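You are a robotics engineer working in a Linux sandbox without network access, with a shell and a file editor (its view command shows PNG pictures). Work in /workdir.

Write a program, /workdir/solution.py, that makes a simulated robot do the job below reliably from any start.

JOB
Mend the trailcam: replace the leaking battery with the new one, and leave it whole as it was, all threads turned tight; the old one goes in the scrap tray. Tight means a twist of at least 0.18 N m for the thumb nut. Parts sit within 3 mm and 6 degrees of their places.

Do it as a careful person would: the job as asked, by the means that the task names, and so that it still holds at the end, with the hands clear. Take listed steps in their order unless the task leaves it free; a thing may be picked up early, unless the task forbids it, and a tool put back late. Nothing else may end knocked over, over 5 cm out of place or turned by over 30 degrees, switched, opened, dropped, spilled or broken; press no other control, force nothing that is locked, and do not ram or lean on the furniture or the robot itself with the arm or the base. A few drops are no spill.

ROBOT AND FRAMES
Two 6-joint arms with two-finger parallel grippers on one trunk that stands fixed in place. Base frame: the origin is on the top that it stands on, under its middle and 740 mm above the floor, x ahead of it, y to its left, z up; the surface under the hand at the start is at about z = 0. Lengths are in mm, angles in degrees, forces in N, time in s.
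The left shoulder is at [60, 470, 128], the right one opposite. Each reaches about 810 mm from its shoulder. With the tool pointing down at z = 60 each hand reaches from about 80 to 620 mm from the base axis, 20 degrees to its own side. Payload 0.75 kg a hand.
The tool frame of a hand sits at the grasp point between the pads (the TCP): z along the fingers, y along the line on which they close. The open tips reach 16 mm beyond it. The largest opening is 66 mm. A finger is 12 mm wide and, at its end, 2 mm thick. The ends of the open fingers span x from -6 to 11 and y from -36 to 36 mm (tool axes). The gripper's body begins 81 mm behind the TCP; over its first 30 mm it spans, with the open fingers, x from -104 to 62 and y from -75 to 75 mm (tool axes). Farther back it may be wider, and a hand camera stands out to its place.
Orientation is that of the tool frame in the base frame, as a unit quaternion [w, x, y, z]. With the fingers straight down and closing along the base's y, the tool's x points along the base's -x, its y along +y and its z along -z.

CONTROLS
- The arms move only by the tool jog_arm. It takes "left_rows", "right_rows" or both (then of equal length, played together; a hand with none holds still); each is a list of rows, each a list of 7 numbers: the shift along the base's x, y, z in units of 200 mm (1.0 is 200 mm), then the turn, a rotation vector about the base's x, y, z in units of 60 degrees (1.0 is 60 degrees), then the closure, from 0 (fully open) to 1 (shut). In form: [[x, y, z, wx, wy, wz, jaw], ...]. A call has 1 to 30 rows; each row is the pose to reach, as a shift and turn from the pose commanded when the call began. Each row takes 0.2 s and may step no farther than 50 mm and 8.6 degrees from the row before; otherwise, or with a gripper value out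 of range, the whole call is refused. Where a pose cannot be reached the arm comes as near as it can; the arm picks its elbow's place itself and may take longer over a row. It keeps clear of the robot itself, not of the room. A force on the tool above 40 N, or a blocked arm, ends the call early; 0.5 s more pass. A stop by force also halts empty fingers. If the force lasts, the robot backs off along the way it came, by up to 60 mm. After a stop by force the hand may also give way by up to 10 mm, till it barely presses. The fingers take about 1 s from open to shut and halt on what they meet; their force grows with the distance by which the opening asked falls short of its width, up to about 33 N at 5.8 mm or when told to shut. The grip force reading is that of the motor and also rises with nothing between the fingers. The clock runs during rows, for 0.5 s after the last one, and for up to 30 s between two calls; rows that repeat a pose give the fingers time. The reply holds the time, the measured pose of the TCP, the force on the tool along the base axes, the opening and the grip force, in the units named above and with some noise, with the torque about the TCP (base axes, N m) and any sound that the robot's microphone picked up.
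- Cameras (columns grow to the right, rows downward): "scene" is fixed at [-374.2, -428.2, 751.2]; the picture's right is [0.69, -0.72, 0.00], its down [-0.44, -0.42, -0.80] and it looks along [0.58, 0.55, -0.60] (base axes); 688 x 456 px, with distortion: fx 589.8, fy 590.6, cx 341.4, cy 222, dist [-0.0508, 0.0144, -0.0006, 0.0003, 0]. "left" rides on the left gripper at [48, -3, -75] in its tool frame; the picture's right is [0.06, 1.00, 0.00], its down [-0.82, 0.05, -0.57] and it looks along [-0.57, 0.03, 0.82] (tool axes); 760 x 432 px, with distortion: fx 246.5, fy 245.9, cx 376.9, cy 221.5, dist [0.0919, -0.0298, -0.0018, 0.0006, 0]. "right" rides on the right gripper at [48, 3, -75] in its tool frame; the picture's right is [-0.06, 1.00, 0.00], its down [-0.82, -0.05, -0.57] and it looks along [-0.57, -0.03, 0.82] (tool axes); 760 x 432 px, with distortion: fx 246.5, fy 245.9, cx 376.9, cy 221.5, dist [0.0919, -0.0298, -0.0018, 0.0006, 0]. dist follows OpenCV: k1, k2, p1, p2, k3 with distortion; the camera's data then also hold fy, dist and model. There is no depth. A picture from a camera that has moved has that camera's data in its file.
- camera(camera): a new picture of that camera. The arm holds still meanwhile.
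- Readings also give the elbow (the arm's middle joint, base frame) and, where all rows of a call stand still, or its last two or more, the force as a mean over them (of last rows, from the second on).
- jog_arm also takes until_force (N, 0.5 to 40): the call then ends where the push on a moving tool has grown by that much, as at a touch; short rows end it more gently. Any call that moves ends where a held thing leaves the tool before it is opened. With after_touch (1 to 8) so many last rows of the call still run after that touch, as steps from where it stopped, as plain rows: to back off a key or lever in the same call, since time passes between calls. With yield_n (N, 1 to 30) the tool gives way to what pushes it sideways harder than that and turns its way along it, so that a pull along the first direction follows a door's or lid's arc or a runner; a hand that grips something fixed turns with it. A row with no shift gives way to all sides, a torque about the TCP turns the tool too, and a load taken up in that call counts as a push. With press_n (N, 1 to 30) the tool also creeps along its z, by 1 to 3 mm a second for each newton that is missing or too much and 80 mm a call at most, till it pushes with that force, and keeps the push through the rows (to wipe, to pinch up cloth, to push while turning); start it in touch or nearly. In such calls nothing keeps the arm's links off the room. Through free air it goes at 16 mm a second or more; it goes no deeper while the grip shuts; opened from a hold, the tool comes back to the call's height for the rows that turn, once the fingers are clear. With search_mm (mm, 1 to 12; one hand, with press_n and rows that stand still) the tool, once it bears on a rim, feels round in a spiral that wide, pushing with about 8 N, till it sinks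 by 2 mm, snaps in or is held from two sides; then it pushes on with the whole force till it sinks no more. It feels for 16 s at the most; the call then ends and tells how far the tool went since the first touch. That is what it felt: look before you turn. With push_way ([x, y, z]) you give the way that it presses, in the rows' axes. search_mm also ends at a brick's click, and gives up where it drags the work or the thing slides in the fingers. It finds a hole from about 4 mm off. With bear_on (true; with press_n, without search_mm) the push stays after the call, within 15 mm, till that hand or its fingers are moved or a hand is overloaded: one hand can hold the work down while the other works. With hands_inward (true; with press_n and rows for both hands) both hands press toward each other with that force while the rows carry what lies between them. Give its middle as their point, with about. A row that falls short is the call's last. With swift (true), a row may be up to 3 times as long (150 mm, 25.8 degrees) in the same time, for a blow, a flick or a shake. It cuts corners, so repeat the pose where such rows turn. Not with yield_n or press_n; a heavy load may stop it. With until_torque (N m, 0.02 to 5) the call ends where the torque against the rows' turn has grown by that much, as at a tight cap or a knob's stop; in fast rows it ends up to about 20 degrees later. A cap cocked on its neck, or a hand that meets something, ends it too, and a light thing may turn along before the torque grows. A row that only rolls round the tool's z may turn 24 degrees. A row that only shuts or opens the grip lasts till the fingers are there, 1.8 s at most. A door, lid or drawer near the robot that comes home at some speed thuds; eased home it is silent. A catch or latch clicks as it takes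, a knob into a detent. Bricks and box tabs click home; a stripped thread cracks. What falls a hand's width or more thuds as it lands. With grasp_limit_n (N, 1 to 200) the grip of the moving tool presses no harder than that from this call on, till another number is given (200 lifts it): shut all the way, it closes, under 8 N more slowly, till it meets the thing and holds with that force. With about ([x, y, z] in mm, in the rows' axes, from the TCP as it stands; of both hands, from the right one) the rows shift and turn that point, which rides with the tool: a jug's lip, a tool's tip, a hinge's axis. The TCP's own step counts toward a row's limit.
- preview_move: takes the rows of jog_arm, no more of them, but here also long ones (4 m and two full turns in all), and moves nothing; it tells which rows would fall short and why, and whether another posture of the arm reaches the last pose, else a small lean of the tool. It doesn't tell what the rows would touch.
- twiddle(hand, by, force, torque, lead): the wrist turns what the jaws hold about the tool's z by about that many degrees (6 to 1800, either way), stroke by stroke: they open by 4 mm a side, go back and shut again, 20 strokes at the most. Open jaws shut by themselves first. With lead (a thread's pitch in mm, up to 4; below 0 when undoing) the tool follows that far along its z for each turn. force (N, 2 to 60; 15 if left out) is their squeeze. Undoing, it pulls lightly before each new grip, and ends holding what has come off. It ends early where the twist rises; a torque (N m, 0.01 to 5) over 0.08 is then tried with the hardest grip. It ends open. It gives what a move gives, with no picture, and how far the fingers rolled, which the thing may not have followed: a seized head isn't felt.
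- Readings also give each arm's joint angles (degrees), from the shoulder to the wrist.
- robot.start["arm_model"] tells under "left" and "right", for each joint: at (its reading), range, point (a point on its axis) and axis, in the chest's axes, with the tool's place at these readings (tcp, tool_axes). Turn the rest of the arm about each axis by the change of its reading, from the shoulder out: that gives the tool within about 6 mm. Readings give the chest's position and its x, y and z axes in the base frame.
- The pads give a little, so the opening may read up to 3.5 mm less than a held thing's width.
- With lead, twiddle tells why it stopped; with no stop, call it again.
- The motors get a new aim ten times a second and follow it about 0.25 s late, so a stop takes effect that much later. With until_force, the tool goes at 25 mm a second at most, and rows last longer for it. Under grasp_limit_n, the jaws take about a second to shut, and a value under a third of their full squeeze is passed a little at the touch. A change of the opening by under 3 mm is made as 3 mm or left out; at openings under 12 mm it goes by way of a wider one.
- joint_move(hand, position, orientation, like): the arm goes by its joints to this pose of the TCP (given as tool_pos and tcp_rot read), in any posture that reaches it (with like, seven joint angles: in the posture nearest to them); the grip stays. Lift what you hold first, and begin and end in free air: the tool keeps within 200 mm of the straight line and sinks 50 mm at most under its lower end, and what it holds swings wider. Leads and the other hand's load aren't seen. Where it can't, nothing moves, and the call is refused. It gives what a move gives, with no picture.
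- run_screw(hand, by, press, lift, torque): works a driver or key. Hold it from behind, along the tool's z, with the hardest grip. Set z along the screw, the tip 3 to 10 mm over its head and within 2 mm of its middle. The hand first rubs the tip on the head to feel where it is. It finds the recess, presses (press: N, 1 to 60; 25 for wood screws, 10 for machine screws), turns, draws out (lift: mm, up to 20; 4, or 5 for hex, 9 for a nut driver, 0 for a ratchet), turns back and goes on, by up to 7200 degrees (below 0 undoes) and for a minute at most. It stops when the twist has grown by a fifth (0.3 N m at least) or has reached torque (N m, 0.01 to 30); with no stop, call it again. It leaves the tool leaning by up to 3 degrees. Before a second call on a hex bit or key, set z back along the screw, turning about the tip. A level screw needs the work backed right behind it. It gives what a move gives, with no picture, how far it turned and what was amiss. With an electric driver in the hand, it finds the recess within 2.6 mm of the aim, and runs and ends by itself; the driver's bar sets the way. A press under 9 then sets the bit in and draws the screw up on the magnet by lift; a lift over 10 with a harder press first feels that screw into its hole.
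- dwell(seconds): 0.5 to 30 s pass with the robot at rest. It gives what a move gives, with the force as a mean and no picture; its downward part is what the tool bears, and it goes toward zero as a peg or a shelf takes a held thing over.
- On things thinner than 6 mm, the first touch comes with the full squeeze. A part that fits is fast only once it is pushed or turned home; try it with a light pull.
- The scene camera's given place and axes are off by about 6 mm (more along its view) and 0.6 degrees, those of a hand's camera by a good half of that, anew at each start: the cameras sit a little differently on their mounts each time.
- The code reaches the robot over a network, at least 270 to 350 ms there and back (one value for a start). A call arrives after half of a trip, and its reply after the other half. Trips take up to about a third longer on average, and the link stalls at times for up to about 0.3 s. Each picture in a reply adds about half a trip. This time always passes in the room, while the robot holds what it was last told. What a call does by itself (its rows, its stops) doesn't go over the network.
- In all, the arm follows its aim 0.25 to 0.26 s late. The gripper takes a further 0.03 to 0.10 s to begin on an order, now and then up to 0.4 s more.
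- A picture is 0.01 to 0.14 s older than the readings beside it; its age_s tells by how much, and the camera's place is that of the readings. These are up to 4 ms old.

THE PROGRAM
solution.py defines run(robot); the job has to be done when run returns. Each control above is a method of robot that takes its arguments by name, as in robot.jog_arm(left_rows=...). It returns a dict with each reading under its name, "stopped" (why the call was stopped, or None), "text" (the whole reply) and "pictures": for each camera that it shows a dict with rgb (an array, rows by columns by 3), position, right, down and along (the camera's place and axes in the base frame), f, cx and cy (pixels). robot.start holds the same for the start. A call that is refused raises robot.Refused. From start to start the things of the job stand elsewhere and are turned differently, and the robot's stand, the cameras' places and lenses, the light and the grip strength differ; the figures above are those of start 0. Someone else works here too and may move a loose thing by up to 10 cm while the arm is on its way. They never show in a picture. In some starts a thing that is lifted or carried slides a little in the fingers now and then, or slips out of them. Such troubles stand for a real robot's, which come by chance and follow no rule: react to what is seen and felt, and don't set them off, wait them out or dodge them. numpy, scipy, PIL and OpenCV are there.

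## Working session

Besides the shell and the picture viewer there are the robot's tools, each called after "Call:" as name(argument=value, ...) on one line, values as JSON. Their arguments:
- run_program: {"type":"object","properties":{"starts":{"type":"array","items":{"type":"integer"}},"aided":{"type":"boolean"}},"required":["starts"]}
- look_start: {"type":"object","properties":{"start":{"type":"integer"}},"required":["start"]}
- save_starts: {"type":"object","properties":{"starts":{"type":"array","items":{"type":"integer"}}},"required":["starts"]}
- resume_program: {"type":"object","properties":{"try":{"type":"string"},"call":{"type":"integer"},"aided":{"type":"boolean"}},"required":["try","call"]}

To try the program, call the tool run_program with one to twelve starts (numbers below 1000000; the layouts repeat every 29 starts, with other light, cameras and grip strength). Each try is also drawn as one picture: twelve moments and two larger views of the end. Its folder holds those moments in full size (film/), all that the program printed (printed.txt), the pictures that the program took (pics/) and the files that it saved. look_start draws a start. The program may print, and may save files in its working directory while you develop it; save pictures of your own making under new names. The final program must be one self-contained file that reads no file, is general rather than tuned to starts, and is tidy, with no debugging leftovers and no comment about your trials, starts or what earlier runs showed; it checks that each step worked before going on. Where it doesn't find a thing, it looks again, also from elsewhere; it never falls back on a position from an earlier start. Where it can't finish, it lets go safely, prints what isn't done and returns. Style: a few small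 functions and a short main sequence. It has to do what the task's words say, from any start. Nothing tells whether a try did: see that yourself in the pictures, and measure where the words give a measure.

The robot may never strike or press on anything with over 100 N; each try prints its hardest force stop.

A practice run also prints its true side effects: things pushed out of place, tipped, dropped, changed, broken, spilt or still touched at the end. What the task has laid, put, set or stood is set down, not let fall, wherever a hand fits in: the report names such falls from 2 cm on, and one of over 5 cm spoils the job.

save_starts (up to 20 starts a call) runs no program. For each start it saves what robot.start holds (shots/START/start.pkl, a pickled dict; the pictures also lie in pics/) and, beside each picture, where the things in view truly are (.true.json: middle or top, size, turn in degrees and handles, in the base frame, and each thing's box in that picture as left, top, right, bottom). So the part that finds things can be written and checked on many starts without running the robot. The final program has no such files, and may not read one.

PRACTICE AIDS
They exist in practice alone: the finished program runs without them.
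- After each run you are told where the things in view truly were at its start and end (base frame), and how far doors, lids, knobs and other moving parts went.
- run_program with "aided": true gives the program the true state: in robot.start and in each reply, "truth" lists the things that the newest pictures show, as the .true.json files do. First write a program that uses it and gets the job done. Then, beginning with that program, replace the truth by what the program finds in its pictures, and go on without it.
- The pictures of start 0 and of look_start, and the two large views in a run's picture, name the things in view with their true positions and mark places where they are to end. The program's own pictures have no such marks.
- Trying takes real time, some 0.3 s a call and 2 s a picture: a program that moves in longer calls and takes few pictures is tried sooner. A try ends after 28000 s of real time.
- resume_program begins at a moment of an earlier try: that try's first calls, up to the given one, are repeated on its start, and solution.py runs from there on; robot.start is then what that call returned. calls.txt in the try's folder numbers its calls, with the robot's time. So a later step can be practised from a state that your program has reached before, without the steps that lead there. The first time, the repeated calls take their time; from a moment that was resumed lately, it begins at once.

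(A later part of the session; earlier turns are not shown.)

View /workdir/pics/a.png

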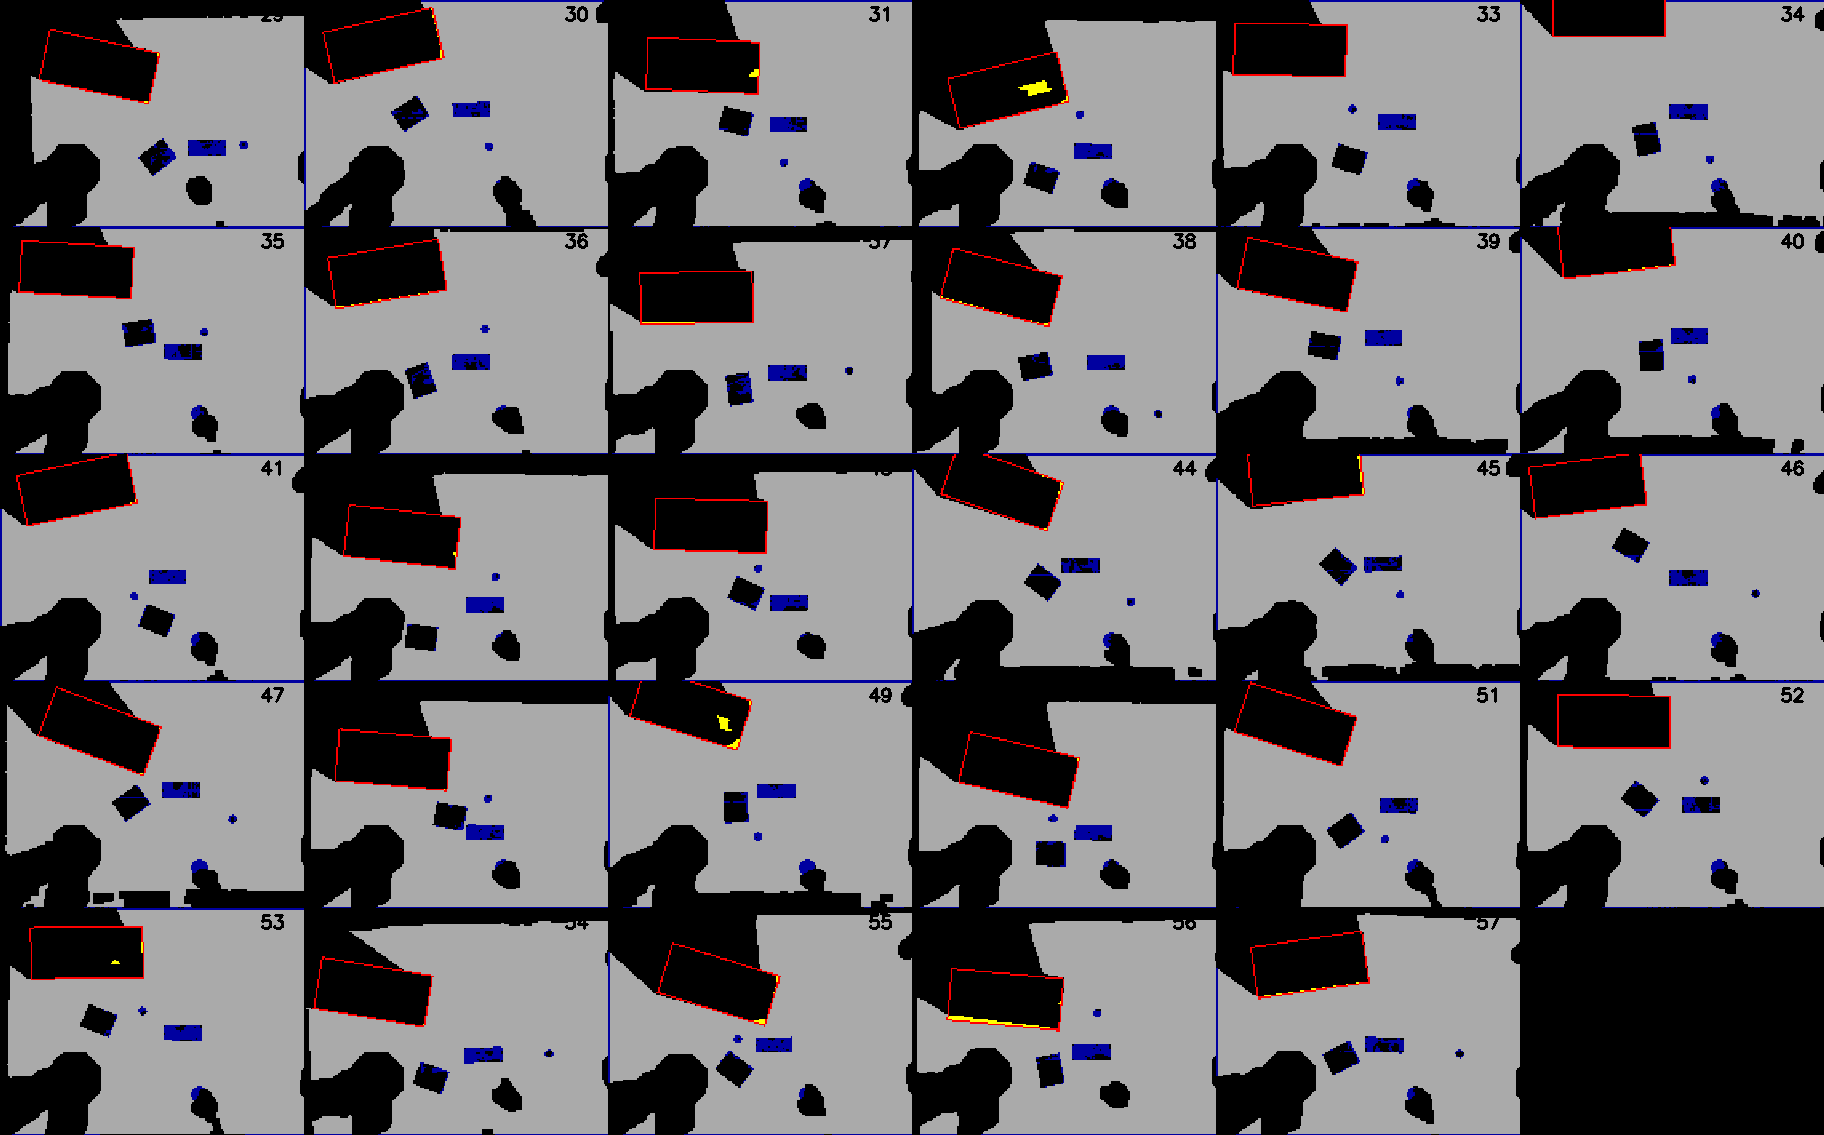

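```bash
cd /workdir/dev; for r in 018_start6 018_start26 019_start13 019_start27 019_start8; do echo == $r; grep -B4 "check_hold new\|check_hold leak" ../runs/$r/out.txt | grep -v "^--" | cut -c1-130; done; grep -A40 "check_hold new" ../runs/019_start27/out.txt | tail -42 | grep -v "# move" | cut -c1-160
```

```text
== 018_start6
255 scrap/set_down/check_hold/look PICTURE left
      # fit share 0.87 n 82 x [-0.2   0.32 -0.04 -0.08  0.48  0.  ]
      # fit share 0.85 n 82 x [-0.2   0.31 -0.03 -0.08  0.48  0.  ]
      # fit share 0.83 n 82 x [-0.21  0.33 -0.08 -0.09  0.48  0.  ]
      # check_hold leaking battery [-0.78  0.05 -0.46] [-0.06  0.55 -0.1 ]
282 fit/take/pick_up/check_hold/look PICTURE left
      # fit share 0.74 n 92 x [ 0.03  0.4  -1.06  0.13  0.58 -0.  ]
      # fit share 0.73 n 92 x [ 0.02  0.4  -1.07  0.13  0.58 -0.  ]
      # fit share 0.74 n 92 x [ 0.03  0.4  -1.06  0.13  0.58 -0.  ]
      # check_hold new battery [-12.07  -0.17  -0.28] [-0.05 15.46 -0.24]
287 hand_over/put_aside/set_down/check_hold/look PICTURE left
      # fit share 0.77 n 112 x [-1.83  0.24 -8.2   0.03  4.52  0.  ]
      # fit share 0.75 n 112 x [-1.83  0.24 -8.2   0.04  4.5   0.  ]
      # fit share 0.77 n 112 x [-1.86  0.25 -8.25  0.03  4.56  0.  ]
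      # check_hold new battery [-19.39   0.11  -6.67] [-0.01 20.02 -0.24]
311 fit/hand_over/pick_up/check_hold/look PICTURE left
      # fit share 0.97 n 79 x [-0.31  0.18  2.96 -0.16 -0.25 -0.  ]
      # fit share 0.97 n 79 x [-0.31  0.18  2.96 -0.16 -0.25 -0.  ]
      # fit share 0.96 n 79 x [-0.33  0.17  2.93 -0.16 -0.27 -0.  ]
      # check_hold new battery [0.97 0.09 2.44] [-0.08 -0.53  0.16]
315 fit/insert/check_hold/look PICTURE left
      # fit share 0.82 n 84 x [ 0.77  0.16 -2.31  0.07  0.48 -0.  ]
      # fit share 0.81 n 84 x [ 0.78  0.16 -2.3   0.07  0.48 -0.  ]
      # fit share 0.82 n 84 x [ 0.77  0.16 -2.3   0.07  0.48 -0.  ]
      # check_hold new battery [1.39 0.31 0.15] [-0.01 -0.05  0.16]
== 018_start26
267 scrap/set_down/check_hold/look PICTURE left
      # fit share 0.68 n 83 x [-0.35 -0.41 -0.43  0.06  0.68 -0.  ]
      # fit share 0.67 n 83 x [-0.36 -0.41 -0.43  0.06  0.68 -0.  ]
      # fit share 0.09 n 96 x [ 1.76 -0.27 -6.72 -0.09  0.01 -0.01]
      # check_hold leaking battery [-0.37  0.17  0.2 ] [ 0.36  0.82 -0.01]
296 fit/take/pick_up/check_hold/look PICTURE left
      # fit share 0.78 n 99 x [-0.38  0.26 -1.68  0.01 -0.   -0.  ]
      # fit share 0.77 n 99 x [-0.38  0.26 -1.69  0.01 -0.   -0.  ]
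      # fit share 0.77 n 99 x [-0.39  0.26 -1.69  0.01 -0.01 -0.  ]
      # check_hold new battery [-12.04  -0.1   -0.9 ] [ 0.1  14.99 -0.26]
300 hand_over/put_aside/set_down/check_hold/look PICTURE left
      # fit share 0.71 n 111 x [-2.01 -0.14 -4.62 -0.12  3.74  0.  ]
      # fit share 0.73 n 111 x [-2.01 -0.14 -4.63 -0.12  3.76  0.  ]
      # fit share 0.73 n 111 x [-2.01 -0.14 -4.62 -0.12  3.76  0.  ]
      # check_hold new battery [-17.94  -0.3   -4.01] [-0.01 18.75 -0.24]
== 019_start13
263 scrap/set_down/check_hold/look PICTURE left
      # fit share 0.70 n 89 x [ 0.09  0.2   0.27 -0.08  0.32  0.  ]
      # fit share 0.70 n 89 x [ 0.09  0.2   0.28 -0.08  0.32  0.  ]
      # fit share 0.70 n 89 x [ 0.07  0.2   0.25 -0.08  0.31  0.  ]
      # check_hold leaking battery [-0.18  0.09  0.27] [-0.02  0.34  0.08]
292 fit/take/pick_up/check_hold/look PICTURE left
      # fit share 0.72 n 103 x [ 1.04  0.27 -0.36  0.04 -0.09  0.  ]
      # fit share 0.72 n 103 x [ 1.04  0.26 -0.39  0.04 -0.09  0.  ]
      # fit share 0.72 n 103 x [ 1.04  0.26 -0.4   0.04 -0.09  0.  ]
      # check_hold new battery [-6.71  0.11 -1.49] [ 0.08 14.8  -0.01]
297 hand_over/put_aside/set_down/check_hold/look PICTURE left
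      # fit share 0.95 n 103 x [-0.28 -0.06 -0.43 -0.03  2.41  0.  ]
      # fit share 0.95 n 103 x [-0.27 -0.06 -0.42 -0.03  2.41  0.  ]
      # fit share 0.95 n 103 x [-0.27 -0.06 -0.43 -0.03  2.41  0.  ]
      # check_hold new battery [-8.86  0.02 -1.31] [ 0.05 17.21 -0.  ]
324 fit/hand_over/pick_up/check_hold/look PICTURE left
      # fit share 0.96 n 72 x [-0.53  0.28 -0.96 -0.05  1.13  0.01]
      # fit share 0.97 n 72 x [-0.53  0.28 -0.96 -0.05  1.14  0.01]
      # fit share 0.96 n 72 x [-0.54  0.28 -0.97 -0.05  1.13  0.01]
      # check_hold new battery [-1.07 -0.12 -1.24] [-0.26  1.07 -0.03]
328 fit/insert/check_hold/look PICTURE left
      # fit share 0.96 n 72 x [0.24 0.07 0.22 0.04 0.2  0.  ]
      # fit share 0.96 n 72 x [0.24 0.07 0.22 0.03 0.2  0.  ]
      # fit share 0.51 n 81 x [ 0.25  0.33 -7.58  0.12  2.53 -0.01]
      # check_hold new battery [-0.98 -0.02 -1.02] [-0.22  1.27 -0.03]
== 019_start27
288 scrap/set_down/check_hold/look PICTURE left
      # fit share 0.76 n 89 x [-0.47 -0.05  0.34 -0.03  0.52  0.  ]
      # fit share 0.75 n 89 x [-0.47 -0.05  0.34 -0.03  0.52  0.  ]
      # fit share 0.75 n 89 x [-0.46  0.    0.4  -0.07  0.5   0.  ]
      # check_hold leaking battery [-0.58 -0.08 -0.79] [-0.05  0.42 -0.07]
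316 fit/take/pick_up/check_hold/look PICTURE left
      # fit share 0.95 n 70 x [-0.45 -0.1   0.51 -0.06  0.47  0.  ]
      # fit share 0.95 n 70 x [-0.45 -0.1   0.51 -0.05  0.47  0.  ]
      # fit share 0.95 n 70 x [-0.45 -0.1   0.51 -0.06  0.47  0.  ]
      # check_hold new battery [-0.84 -0.02 -0.34] [0.19 0.57 0.  ]
320 fit/insert/check_hold/look PICTURE left
      # fit share 0.87 n 71 x [ 0.28  0.07  0.22  0.11  0.04 -0.  ]
      # fit share 0.87 n 71 x [ 0.28  0.07  0.22  0.11  0.04 -0.  ]
      # fit share 0.87 n 71 x [ 0.28  0.07  0.23  0.11  0.04 -0.  ]
      # check_hold new battery [-0.59  0.14 -0.12] [ 0.29  0.61 -0.  ]
== 019_start8
254 scrap/set_down/check_hold/look PICTURE left
      # fit share 0.83 n 87 x [-0.4  -0.2  -0.03  0.08  0.7   0.  ]
      # fit share 0.83 n 87 x [-0.4  -0.2  -0.03  0.08  0.7   0.  ]
      # fit share 0.13 n 104 x [ 2.15 -0.33 -7.3  -0.08  0.04 -0.  ]
      # check_hold leaking battery [-1.32  0.21 -0.07] [0.11 0.76 0.05]
313 fit/take/pick_up/check_hold/look PICTURE right
      # fit share 0.97 n 71 x [-0.26 -0.3   0.33  0.05  0.48  0.  ]
      # fit share 0.97 n 71 x [-0.26 -0.3   0.33  0.05  0.48  0.  ]
      # fit share 0.97 n 71 x [-0.26 -0.3   0.33  0.05  0.48  0.  ]
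      # check_hold new battery [-0.36  0.15 -0.62] [-0.    0.22 -0.1 ]
      T ('new battery', '[305.0, -7.0, 64.0]', -66.0, 0)
      # fit share 0.95 n 74 x [ 0.33 -0.04 -1.99  0.03  0.34 -0.  ]
      # fit share 0.96 n 74 x [ 0.33 -0.04 -1.99  0.03  0.34 -0.  ]
      # fit share 0.95 n 74 x [ 0.33 -0.04 -1.99  0.02  0.34 -0.  ]
      # check_hold new battery [-0.3   0.13 -2.6 ] [ 0.03  0.56 -0.1 ]
350 fit/hand_over/pick_up/check_hold/look PICTURE left
      # fit share 0.98 n 68 x [-0.47 -0.47  0.69 -0.28  0.82  0.01]
      # fit share 0.98 n 68 x [-0.47 -0.47  0.69 -0.28  0.83  0.01]
      # fit share 0.98 n 68 x [-0.47 -0.47  0.69 -0.28  0.83  0.01]
      # check_hold new battery [-1.69 -0.04  0.34] [-0.25  0.98  0.02]
355 fit/insert/check_hold/look PICTURE left
      # fit share 0.97 n 67 x [ 0.23 -0.03  0.22  0.17  0.09  0.  ]
      # fit share 0.97 n 67 x [ 0.22 -0.03  0.21  0.17  0.09  0.  ]
      # fit share 0.96 n 67 x [ 0.23 -0.03  0.22  0.18  0.09  0.  ]
      # check_hold new battery [-1.53  0.07  0.55] [-0.08  1.06  0.02]
      # fit share 0.87 n 71 x [ 0.28  0.07  0.23  0.11  0.04 -0.  ]
      # check_hold new battery [-0.59  0.14 -0.12] [ 0.29  0.61 -0.  ]
321 fit/insert/settle/move t=684.2 l p=[143.4, 82.4, 190.4] j7=-17.1 F=[-1.2, 6.2, -5.1] Tz=0.02 gap=24.6/33.1 
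      T ('new battery', '[141.0, 71.0, 175.0]', -44.0, 0)
      # settle bias [ 0.04  0.24 -0.6   0.04  0.18 -0.02] slack [0.19 0.81 0.54 0.15 0.16 0.15]
322 fit/insert/lower/move t=686.2 l p=[143.4, 81.6, 188.9] j7=-16.9 F=[1.0, -3.9, 0.8] Tz=-0.01 gap=24.6/33.3 
      T ('new battery', '[140.0, 70.0, 173.0]', -44.0, 0)
323 fit/insert/lower/move t=688.3 l p=[143.3, 82.3, 187.7] j7=-16.9 F=[-2.1, 6.4, -4.3] Tz=0.02 gap=24.6/33.3 
      T ('new battery', '[140.0, 71.0, 172.0]', -44.0, 0)
324 fit/insert/lower/move t=690.4 l p=[142.9, 82.1, 185.0] j7=-16.9 F=[-2.0, 5.8, -3.3] Tz=0.03 gap=24.6/32.8 
      T ('new battery', '[140.0, 71.0, 170.0]', -44.0, 0)
325 fit/insert/lower/move t=692.4 l p=[143.1, 82.4, 181.7] j7=-16.9 F=[-2.7, 8.7, -4.6] Tz=0.0 gap=24.6/32.9 
      T ('new battery', '[140.0, 71.0, 167.0]', -44.0, 0)
326 fit/insert/lower/move t=694.5 l p=[143.1, 82.5, 179.1] j7=-17.0 F=[-0.6, 2.5, -0.7] Tz=0.01 gap=24.6/32.8 
      T ('new battery', '[140.0, 71.0, 164.0]', -44.0, 0)
327 fit/insert/lower/move t=696.5 l p=[143.8, 81.1, 174.2] j7=-17.2 F=[1.1, -4.4, -0.8] Tz=-0.02 gap=24.6/33.5 
      T ('new battery', '[141.0, 69.0, 159.0]', -44.0, 1)
328 fit/insert/lower/move t=698.5 l p=[143.8, 81.5, 168.0] j7=-16.9 F=[-0.9, 3.8, -3.8] Tz=0.02 gap=24.6/32.9 
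      T ('new battery', '[141.0, 70.0, 153.0]', -44.0, 0)
329 fit/insert/lower/move t=700.5 l p=[143.8, 81.5, 163.9] j7=-16.9 F=[-0.7, 1.4, -0.5] Tz=-0.04 gap=24.6/33.0 
      T ('new battery', '[141.0, 70.0, 149.0]', -44.0, 0)
330 fit/insert/lower/move t=702.6 l p=[143.1, 82.2, 161.2] j7=-17.0 F=[-1.4, 5.2, -3.5] Tz=0.05 gap=24.6/32.9 
      T ('new battery', '[140.0, 71.0, 146.0]', -44.0, 0)
331 fit/insert/lower/move t=704.6 l p=[143.6, 82.1, 156.7] j7=-17.0 F=[-0.2, 0.9, -3.6] Tz=0.06 gap=24.6/32.8 
      T ('new battery', '[140.0, 71.0, 142.0]', -44.0, 0)
332 fit/insert/lower/move t=706.7 l p=[143.4, 82.0, 151.0] j7=-17.1 F=[-1.7, 5.8, -4.0] Tz=0.07 gap=24.6/33.2 
      T ('new battery', '[140.0, 70.0, 136.0]', -44.0, 0)
333 fit/insert/lower/move t=708.8 l p=[143.7, 81.6, 144.5] j7=-16.8 F=[-0.5, 1.7, -3.4] Tz=0.01 gap=24.6/33.0 
      T ('new battery', '[140.0, 70.0, 129.0]', -44.0, 0)
```

```bash
cd /workdir/dev; grep -A62 "^333 " ../runs/019_start27/out.txt | grep -v "# move" | cut -c1-160 | head -30; echo; grep -A32 "^178 " ../runs/018_start27/out.txt | grep -v "# move" | cut -c1-160; python3 see.py 018_start27 tag=remove.*check_hold best s=2 crop=230,60,530,300 c=2 max=4
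```

```text
333 fit/insert/lower/move t=708.8 l p=[143.7, 81.6, 144.5] j7=-16.8 F=[-0.5, 1.7, -3.4] Tz=0.01 gap=24.6/33.0 
      T ('new battery', '[140.0, 70.0, 129.0]', -44.0, 0)
334 fit/insert/lower/move t=710.8 l p=[143.8, 81.3, 144.4] j7=-17.1 F=[0.1, 3.6, -2.0] Tz=0.01 gap=24.6/32.6 
335 fit/insert/lower/move t=712.8 l p=[143.6, 81.2, 144.4] j7=-17.0 F=[-0.2, -0.1, 2.0] Tz=-0.02 gap=24.6/33.2 
      # lower left 6.7
336 fit/move t=714.5 l p=[143.4, 80.8, 146.2] j7=-17.0 F=[-1.8, 7.8, -2.1] Tz=0.03 gap=24.6/32.9 
      T ('new battery', '[140.0, 69.0, 131.0]', -44.0, 0)
337 fit/let_go/open t=716.0 l p=[143.4, 80.5, 146.3] j7=-16.9 F=[-0.8, 2.6, -0.7] Tz=-0.01 gap=29.7/0.1 
      T ('new battery', '[141.0, 70.0, 122.0]', -38.0, 0)
338 fit/let_go/move t=718.8 l p=[144.2, 78.5, 186.8] j7=-16.9 F=[-0.5, -0.7, -0.8] Tz=0.04 gap=29.7/0.0 
339 fit/feel/travel/move t=720.5 l p=[145.1, 83.8, 180.3] j7=-17.7 F=[-0.1, 2.6, -1.8] Tz=0.02 gap=29.7/0.1 
340 fit/feel/shut t=722.0 l p=[145.0, 83.9, 180.5] j7=-17.6 F=[-1.0, 3.9, -3.2] Tz=0.01 gap=0.0/25.5 
341 fit/feel/settle/move t=723.6 l p=[144.0, 85.5, 171.4] j7=-17.6 F=[0.1, 1.5, -3.2] Tz=-0.04 gap=0.0/26.2 
      # settle bias [-0.05  0.12 -0.25  0.04  0.   -0.18] slack [0.16 0.82 0.54 0.15 0.24 0.13]
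342 fit/feel/lower/move t=725.7 l p=[143.8, 83.9, 167.6] j7=-17.2 F=[-0.4, 4.3, -5.0] Tz=0.04 gap=0.0/26.2 
343 fit/feel/lower/move t=727.7 l p=[143.8, 83.5, 166.1] j7=-17.2 F=[1.5, -6.0, 0.5] Tz=0.01 gap=0.0/25.9 
344 fit/feel/lower/move t=729.8 l p=[143.8, 83.6, 166.0] j7=-17.2 F=[-0.9, -4.4, 3.4] Tz=0.02 gap=0.0/25.7 
345 fit/feel/lower/move t=731.8 l p=[143.8, 83.6, 166.0] j7=-17.3 F=[1.2, -3.9, 7.3] Tz=-0.02 gap=0.0/25.5 
      # lower left -0.2
346 fit/feel/move t=733.6 l p=[143.9, 84.8, 185.4] j7=-17.3 F=[1.1, -3.1, 2.3] Tz=-0.03 gap=0.0/25.8 
      # feel new battery rise 0
347 fit/take/pick_up/open t=735.5 l p=[143.1, 84.5, 185.2] j7=-17.3 F=[-2.1, 4.9, -1.3] Tz=0.03 gap=65.5/0.1 
348 take/pick_up/hover/travel/move t=737.2 l p=[143.9, 82.7, 217.1] j7=-17.3 F=[0.4, -1.7, 1.7] Tz=-0.03 gap=65.5/0.1 
349 take/pick_up/hover/travel/move t=741.4 l p=[266.4, 4.5, 215.9] j7=61.4 F=[6.9, -14.4, 6.1] Tz=-0.07 gap=65.5/0.0 
350 take/pick_up/hover/travel/move t=743.0 l p=[270.8, -10.3, 196.7] j7=61.4 F=[-8.2, 15.6, -6.6] Tz=0.07 gap=65.5/0.1 
351 take/pick_up/hover/travel/move t=745.0 l p=[269.3, -12.4, 126.7] j7=61.6 F=[-3.5, 8.8, -3.3] Tz=0.03 gap=65.5/0.1 
352 fit/take/pick_up/hover/look PICTURE left
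      # sightings contact bar 0.95 [305. -20.] 0
      # spot contact bar True [305.1 -20.1   2.1] yaw 180.0 z [0. 0. 1.]
      # fit share 0.99 n 198 x [-0.04  0.01 -0.21  0.    0.   -0.01]

178 remove/take/lift/move t=383.5 l p=[144.6, 31.1, 211.0] j7=145.2 F=[0.8, -5.3, 2.5] Tz=-0.02 gap=25.2/32.8 
      T ('thumb nut', '[140.0, 15.0, 198.0]', 143.0, 0)
179 remove/put_aside/set_down/travel/move t=385.8 l p=[144.7, 31.8, 216.7] j7=145.2 F=[2.5, -10.0, 4.5] Tz=0.01 gap=25.2/32.9 
      T ('thumb nut', '[140.0, 16.0, 204.0]', 143.0, 0)
180 remove/put_aside/set_down/travel/move t=391.0 l p=[172.0, 228.0, 214.3] j7=71.0 F=[3.8, -7.3, 2.7] Tz=0.0 gap=25.2/33.1 
      T ('thumb nut', '[174.0, 217.0, 202.0]', 86.0, 3)
181 remove/put_aside/set_down/travel/move t=396.3 l p=[194.0, 424.9, 210.6] j7=-35.8 F=[5.1, -1.5, 2.7] Tz=0.03 gap=25.2/33.0 
      T ('thumb nut', '[197.0, 432.0, 199.0]', 30.0, 2)
182 remove/put_aside/set_down/travel/move t=401.5 l p=[217.8, 595.5, 208.0] j7=-137.5 F=[3.1, 2.1, -0.4] Tz=-0.02 gap=25.2/32.7 
      T ('milk tank', '[185.0, 1010.0, 52.0]', -90.0, 0)
      T ('thumb nut', '[205.0, 608.0, 197.0]', -18.0, 2)
183 remove/put_aside/set_down/travel/move t=404.3 l p=[212.3, 589.3, 53.6] j7=-137.7 F=[1.2, 2.1, -4.4] Tz=-0.05 gap=25.2/32.9 
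      T ('thumb nut', '[201.0, 601.0, 41.0]', -16.0, 1)
184 remove/put_aside/set_down/check_hold/look PICTURE left
      # fit share 0.90 n 48 x [-1.23  0.2  -2.91  0.   -0.3  -0.  ]
      # fit share 0.90 n 48 x [-1.26  0.19 -2.94  0.   -0.3  -0.  ]
      # fit share 0.90 n 48 x [-1.23  0.2  -2.91  0.01 -0.3  -0.  ]
      # check_hold thumb nut [-0.6  -0.11 -2.76] [-0.04 -0.41  0.07]
185 remove/put_aside/set_down/move t=407.0 l p=[213.1, 590.8, 29.4] j7=-138.2 F=[-1.9, -2.6, -0.3] Tz=-0.07 gap=25.2/32.9 
      T ('thumb nut', '[202.0, 601.0, 17.0]', -17.0, 1)
186 remove/put_aside/set_down/lower/move t=409.2 l p=[213.1, 591.7, 26.3] j7=-138.2 F=[3.6, 1.9, -3.6] Tz=0.06 gap=25.2/32.8 
      T ('thumb nut', '[202.0, 602.0, 13.0]', -17.0, 1)
187 remove/put_aside/set_down/lower/move t=411.3 l p=[212.1, 592.0, 22.7] j7=-138.5 F=[4.7, 4.4, -3.2] Tz=-0.08 gap=25.2/32.7 
      T ('thumb nut', '[201.0, 602.0, 10.0]', -17.0, 1)
188 remove/put_aside/set_down/lower/move t=413.3 l p=[212.6, 592.2, 21.7] j7=-138.5 F=[-0.7, 1.8, 5.7] Tz=-0.05 gap=25.2/33.3 
      T ('thumb nut', '[202.0, 603.0, 9.0]', -17.0, 1)
```

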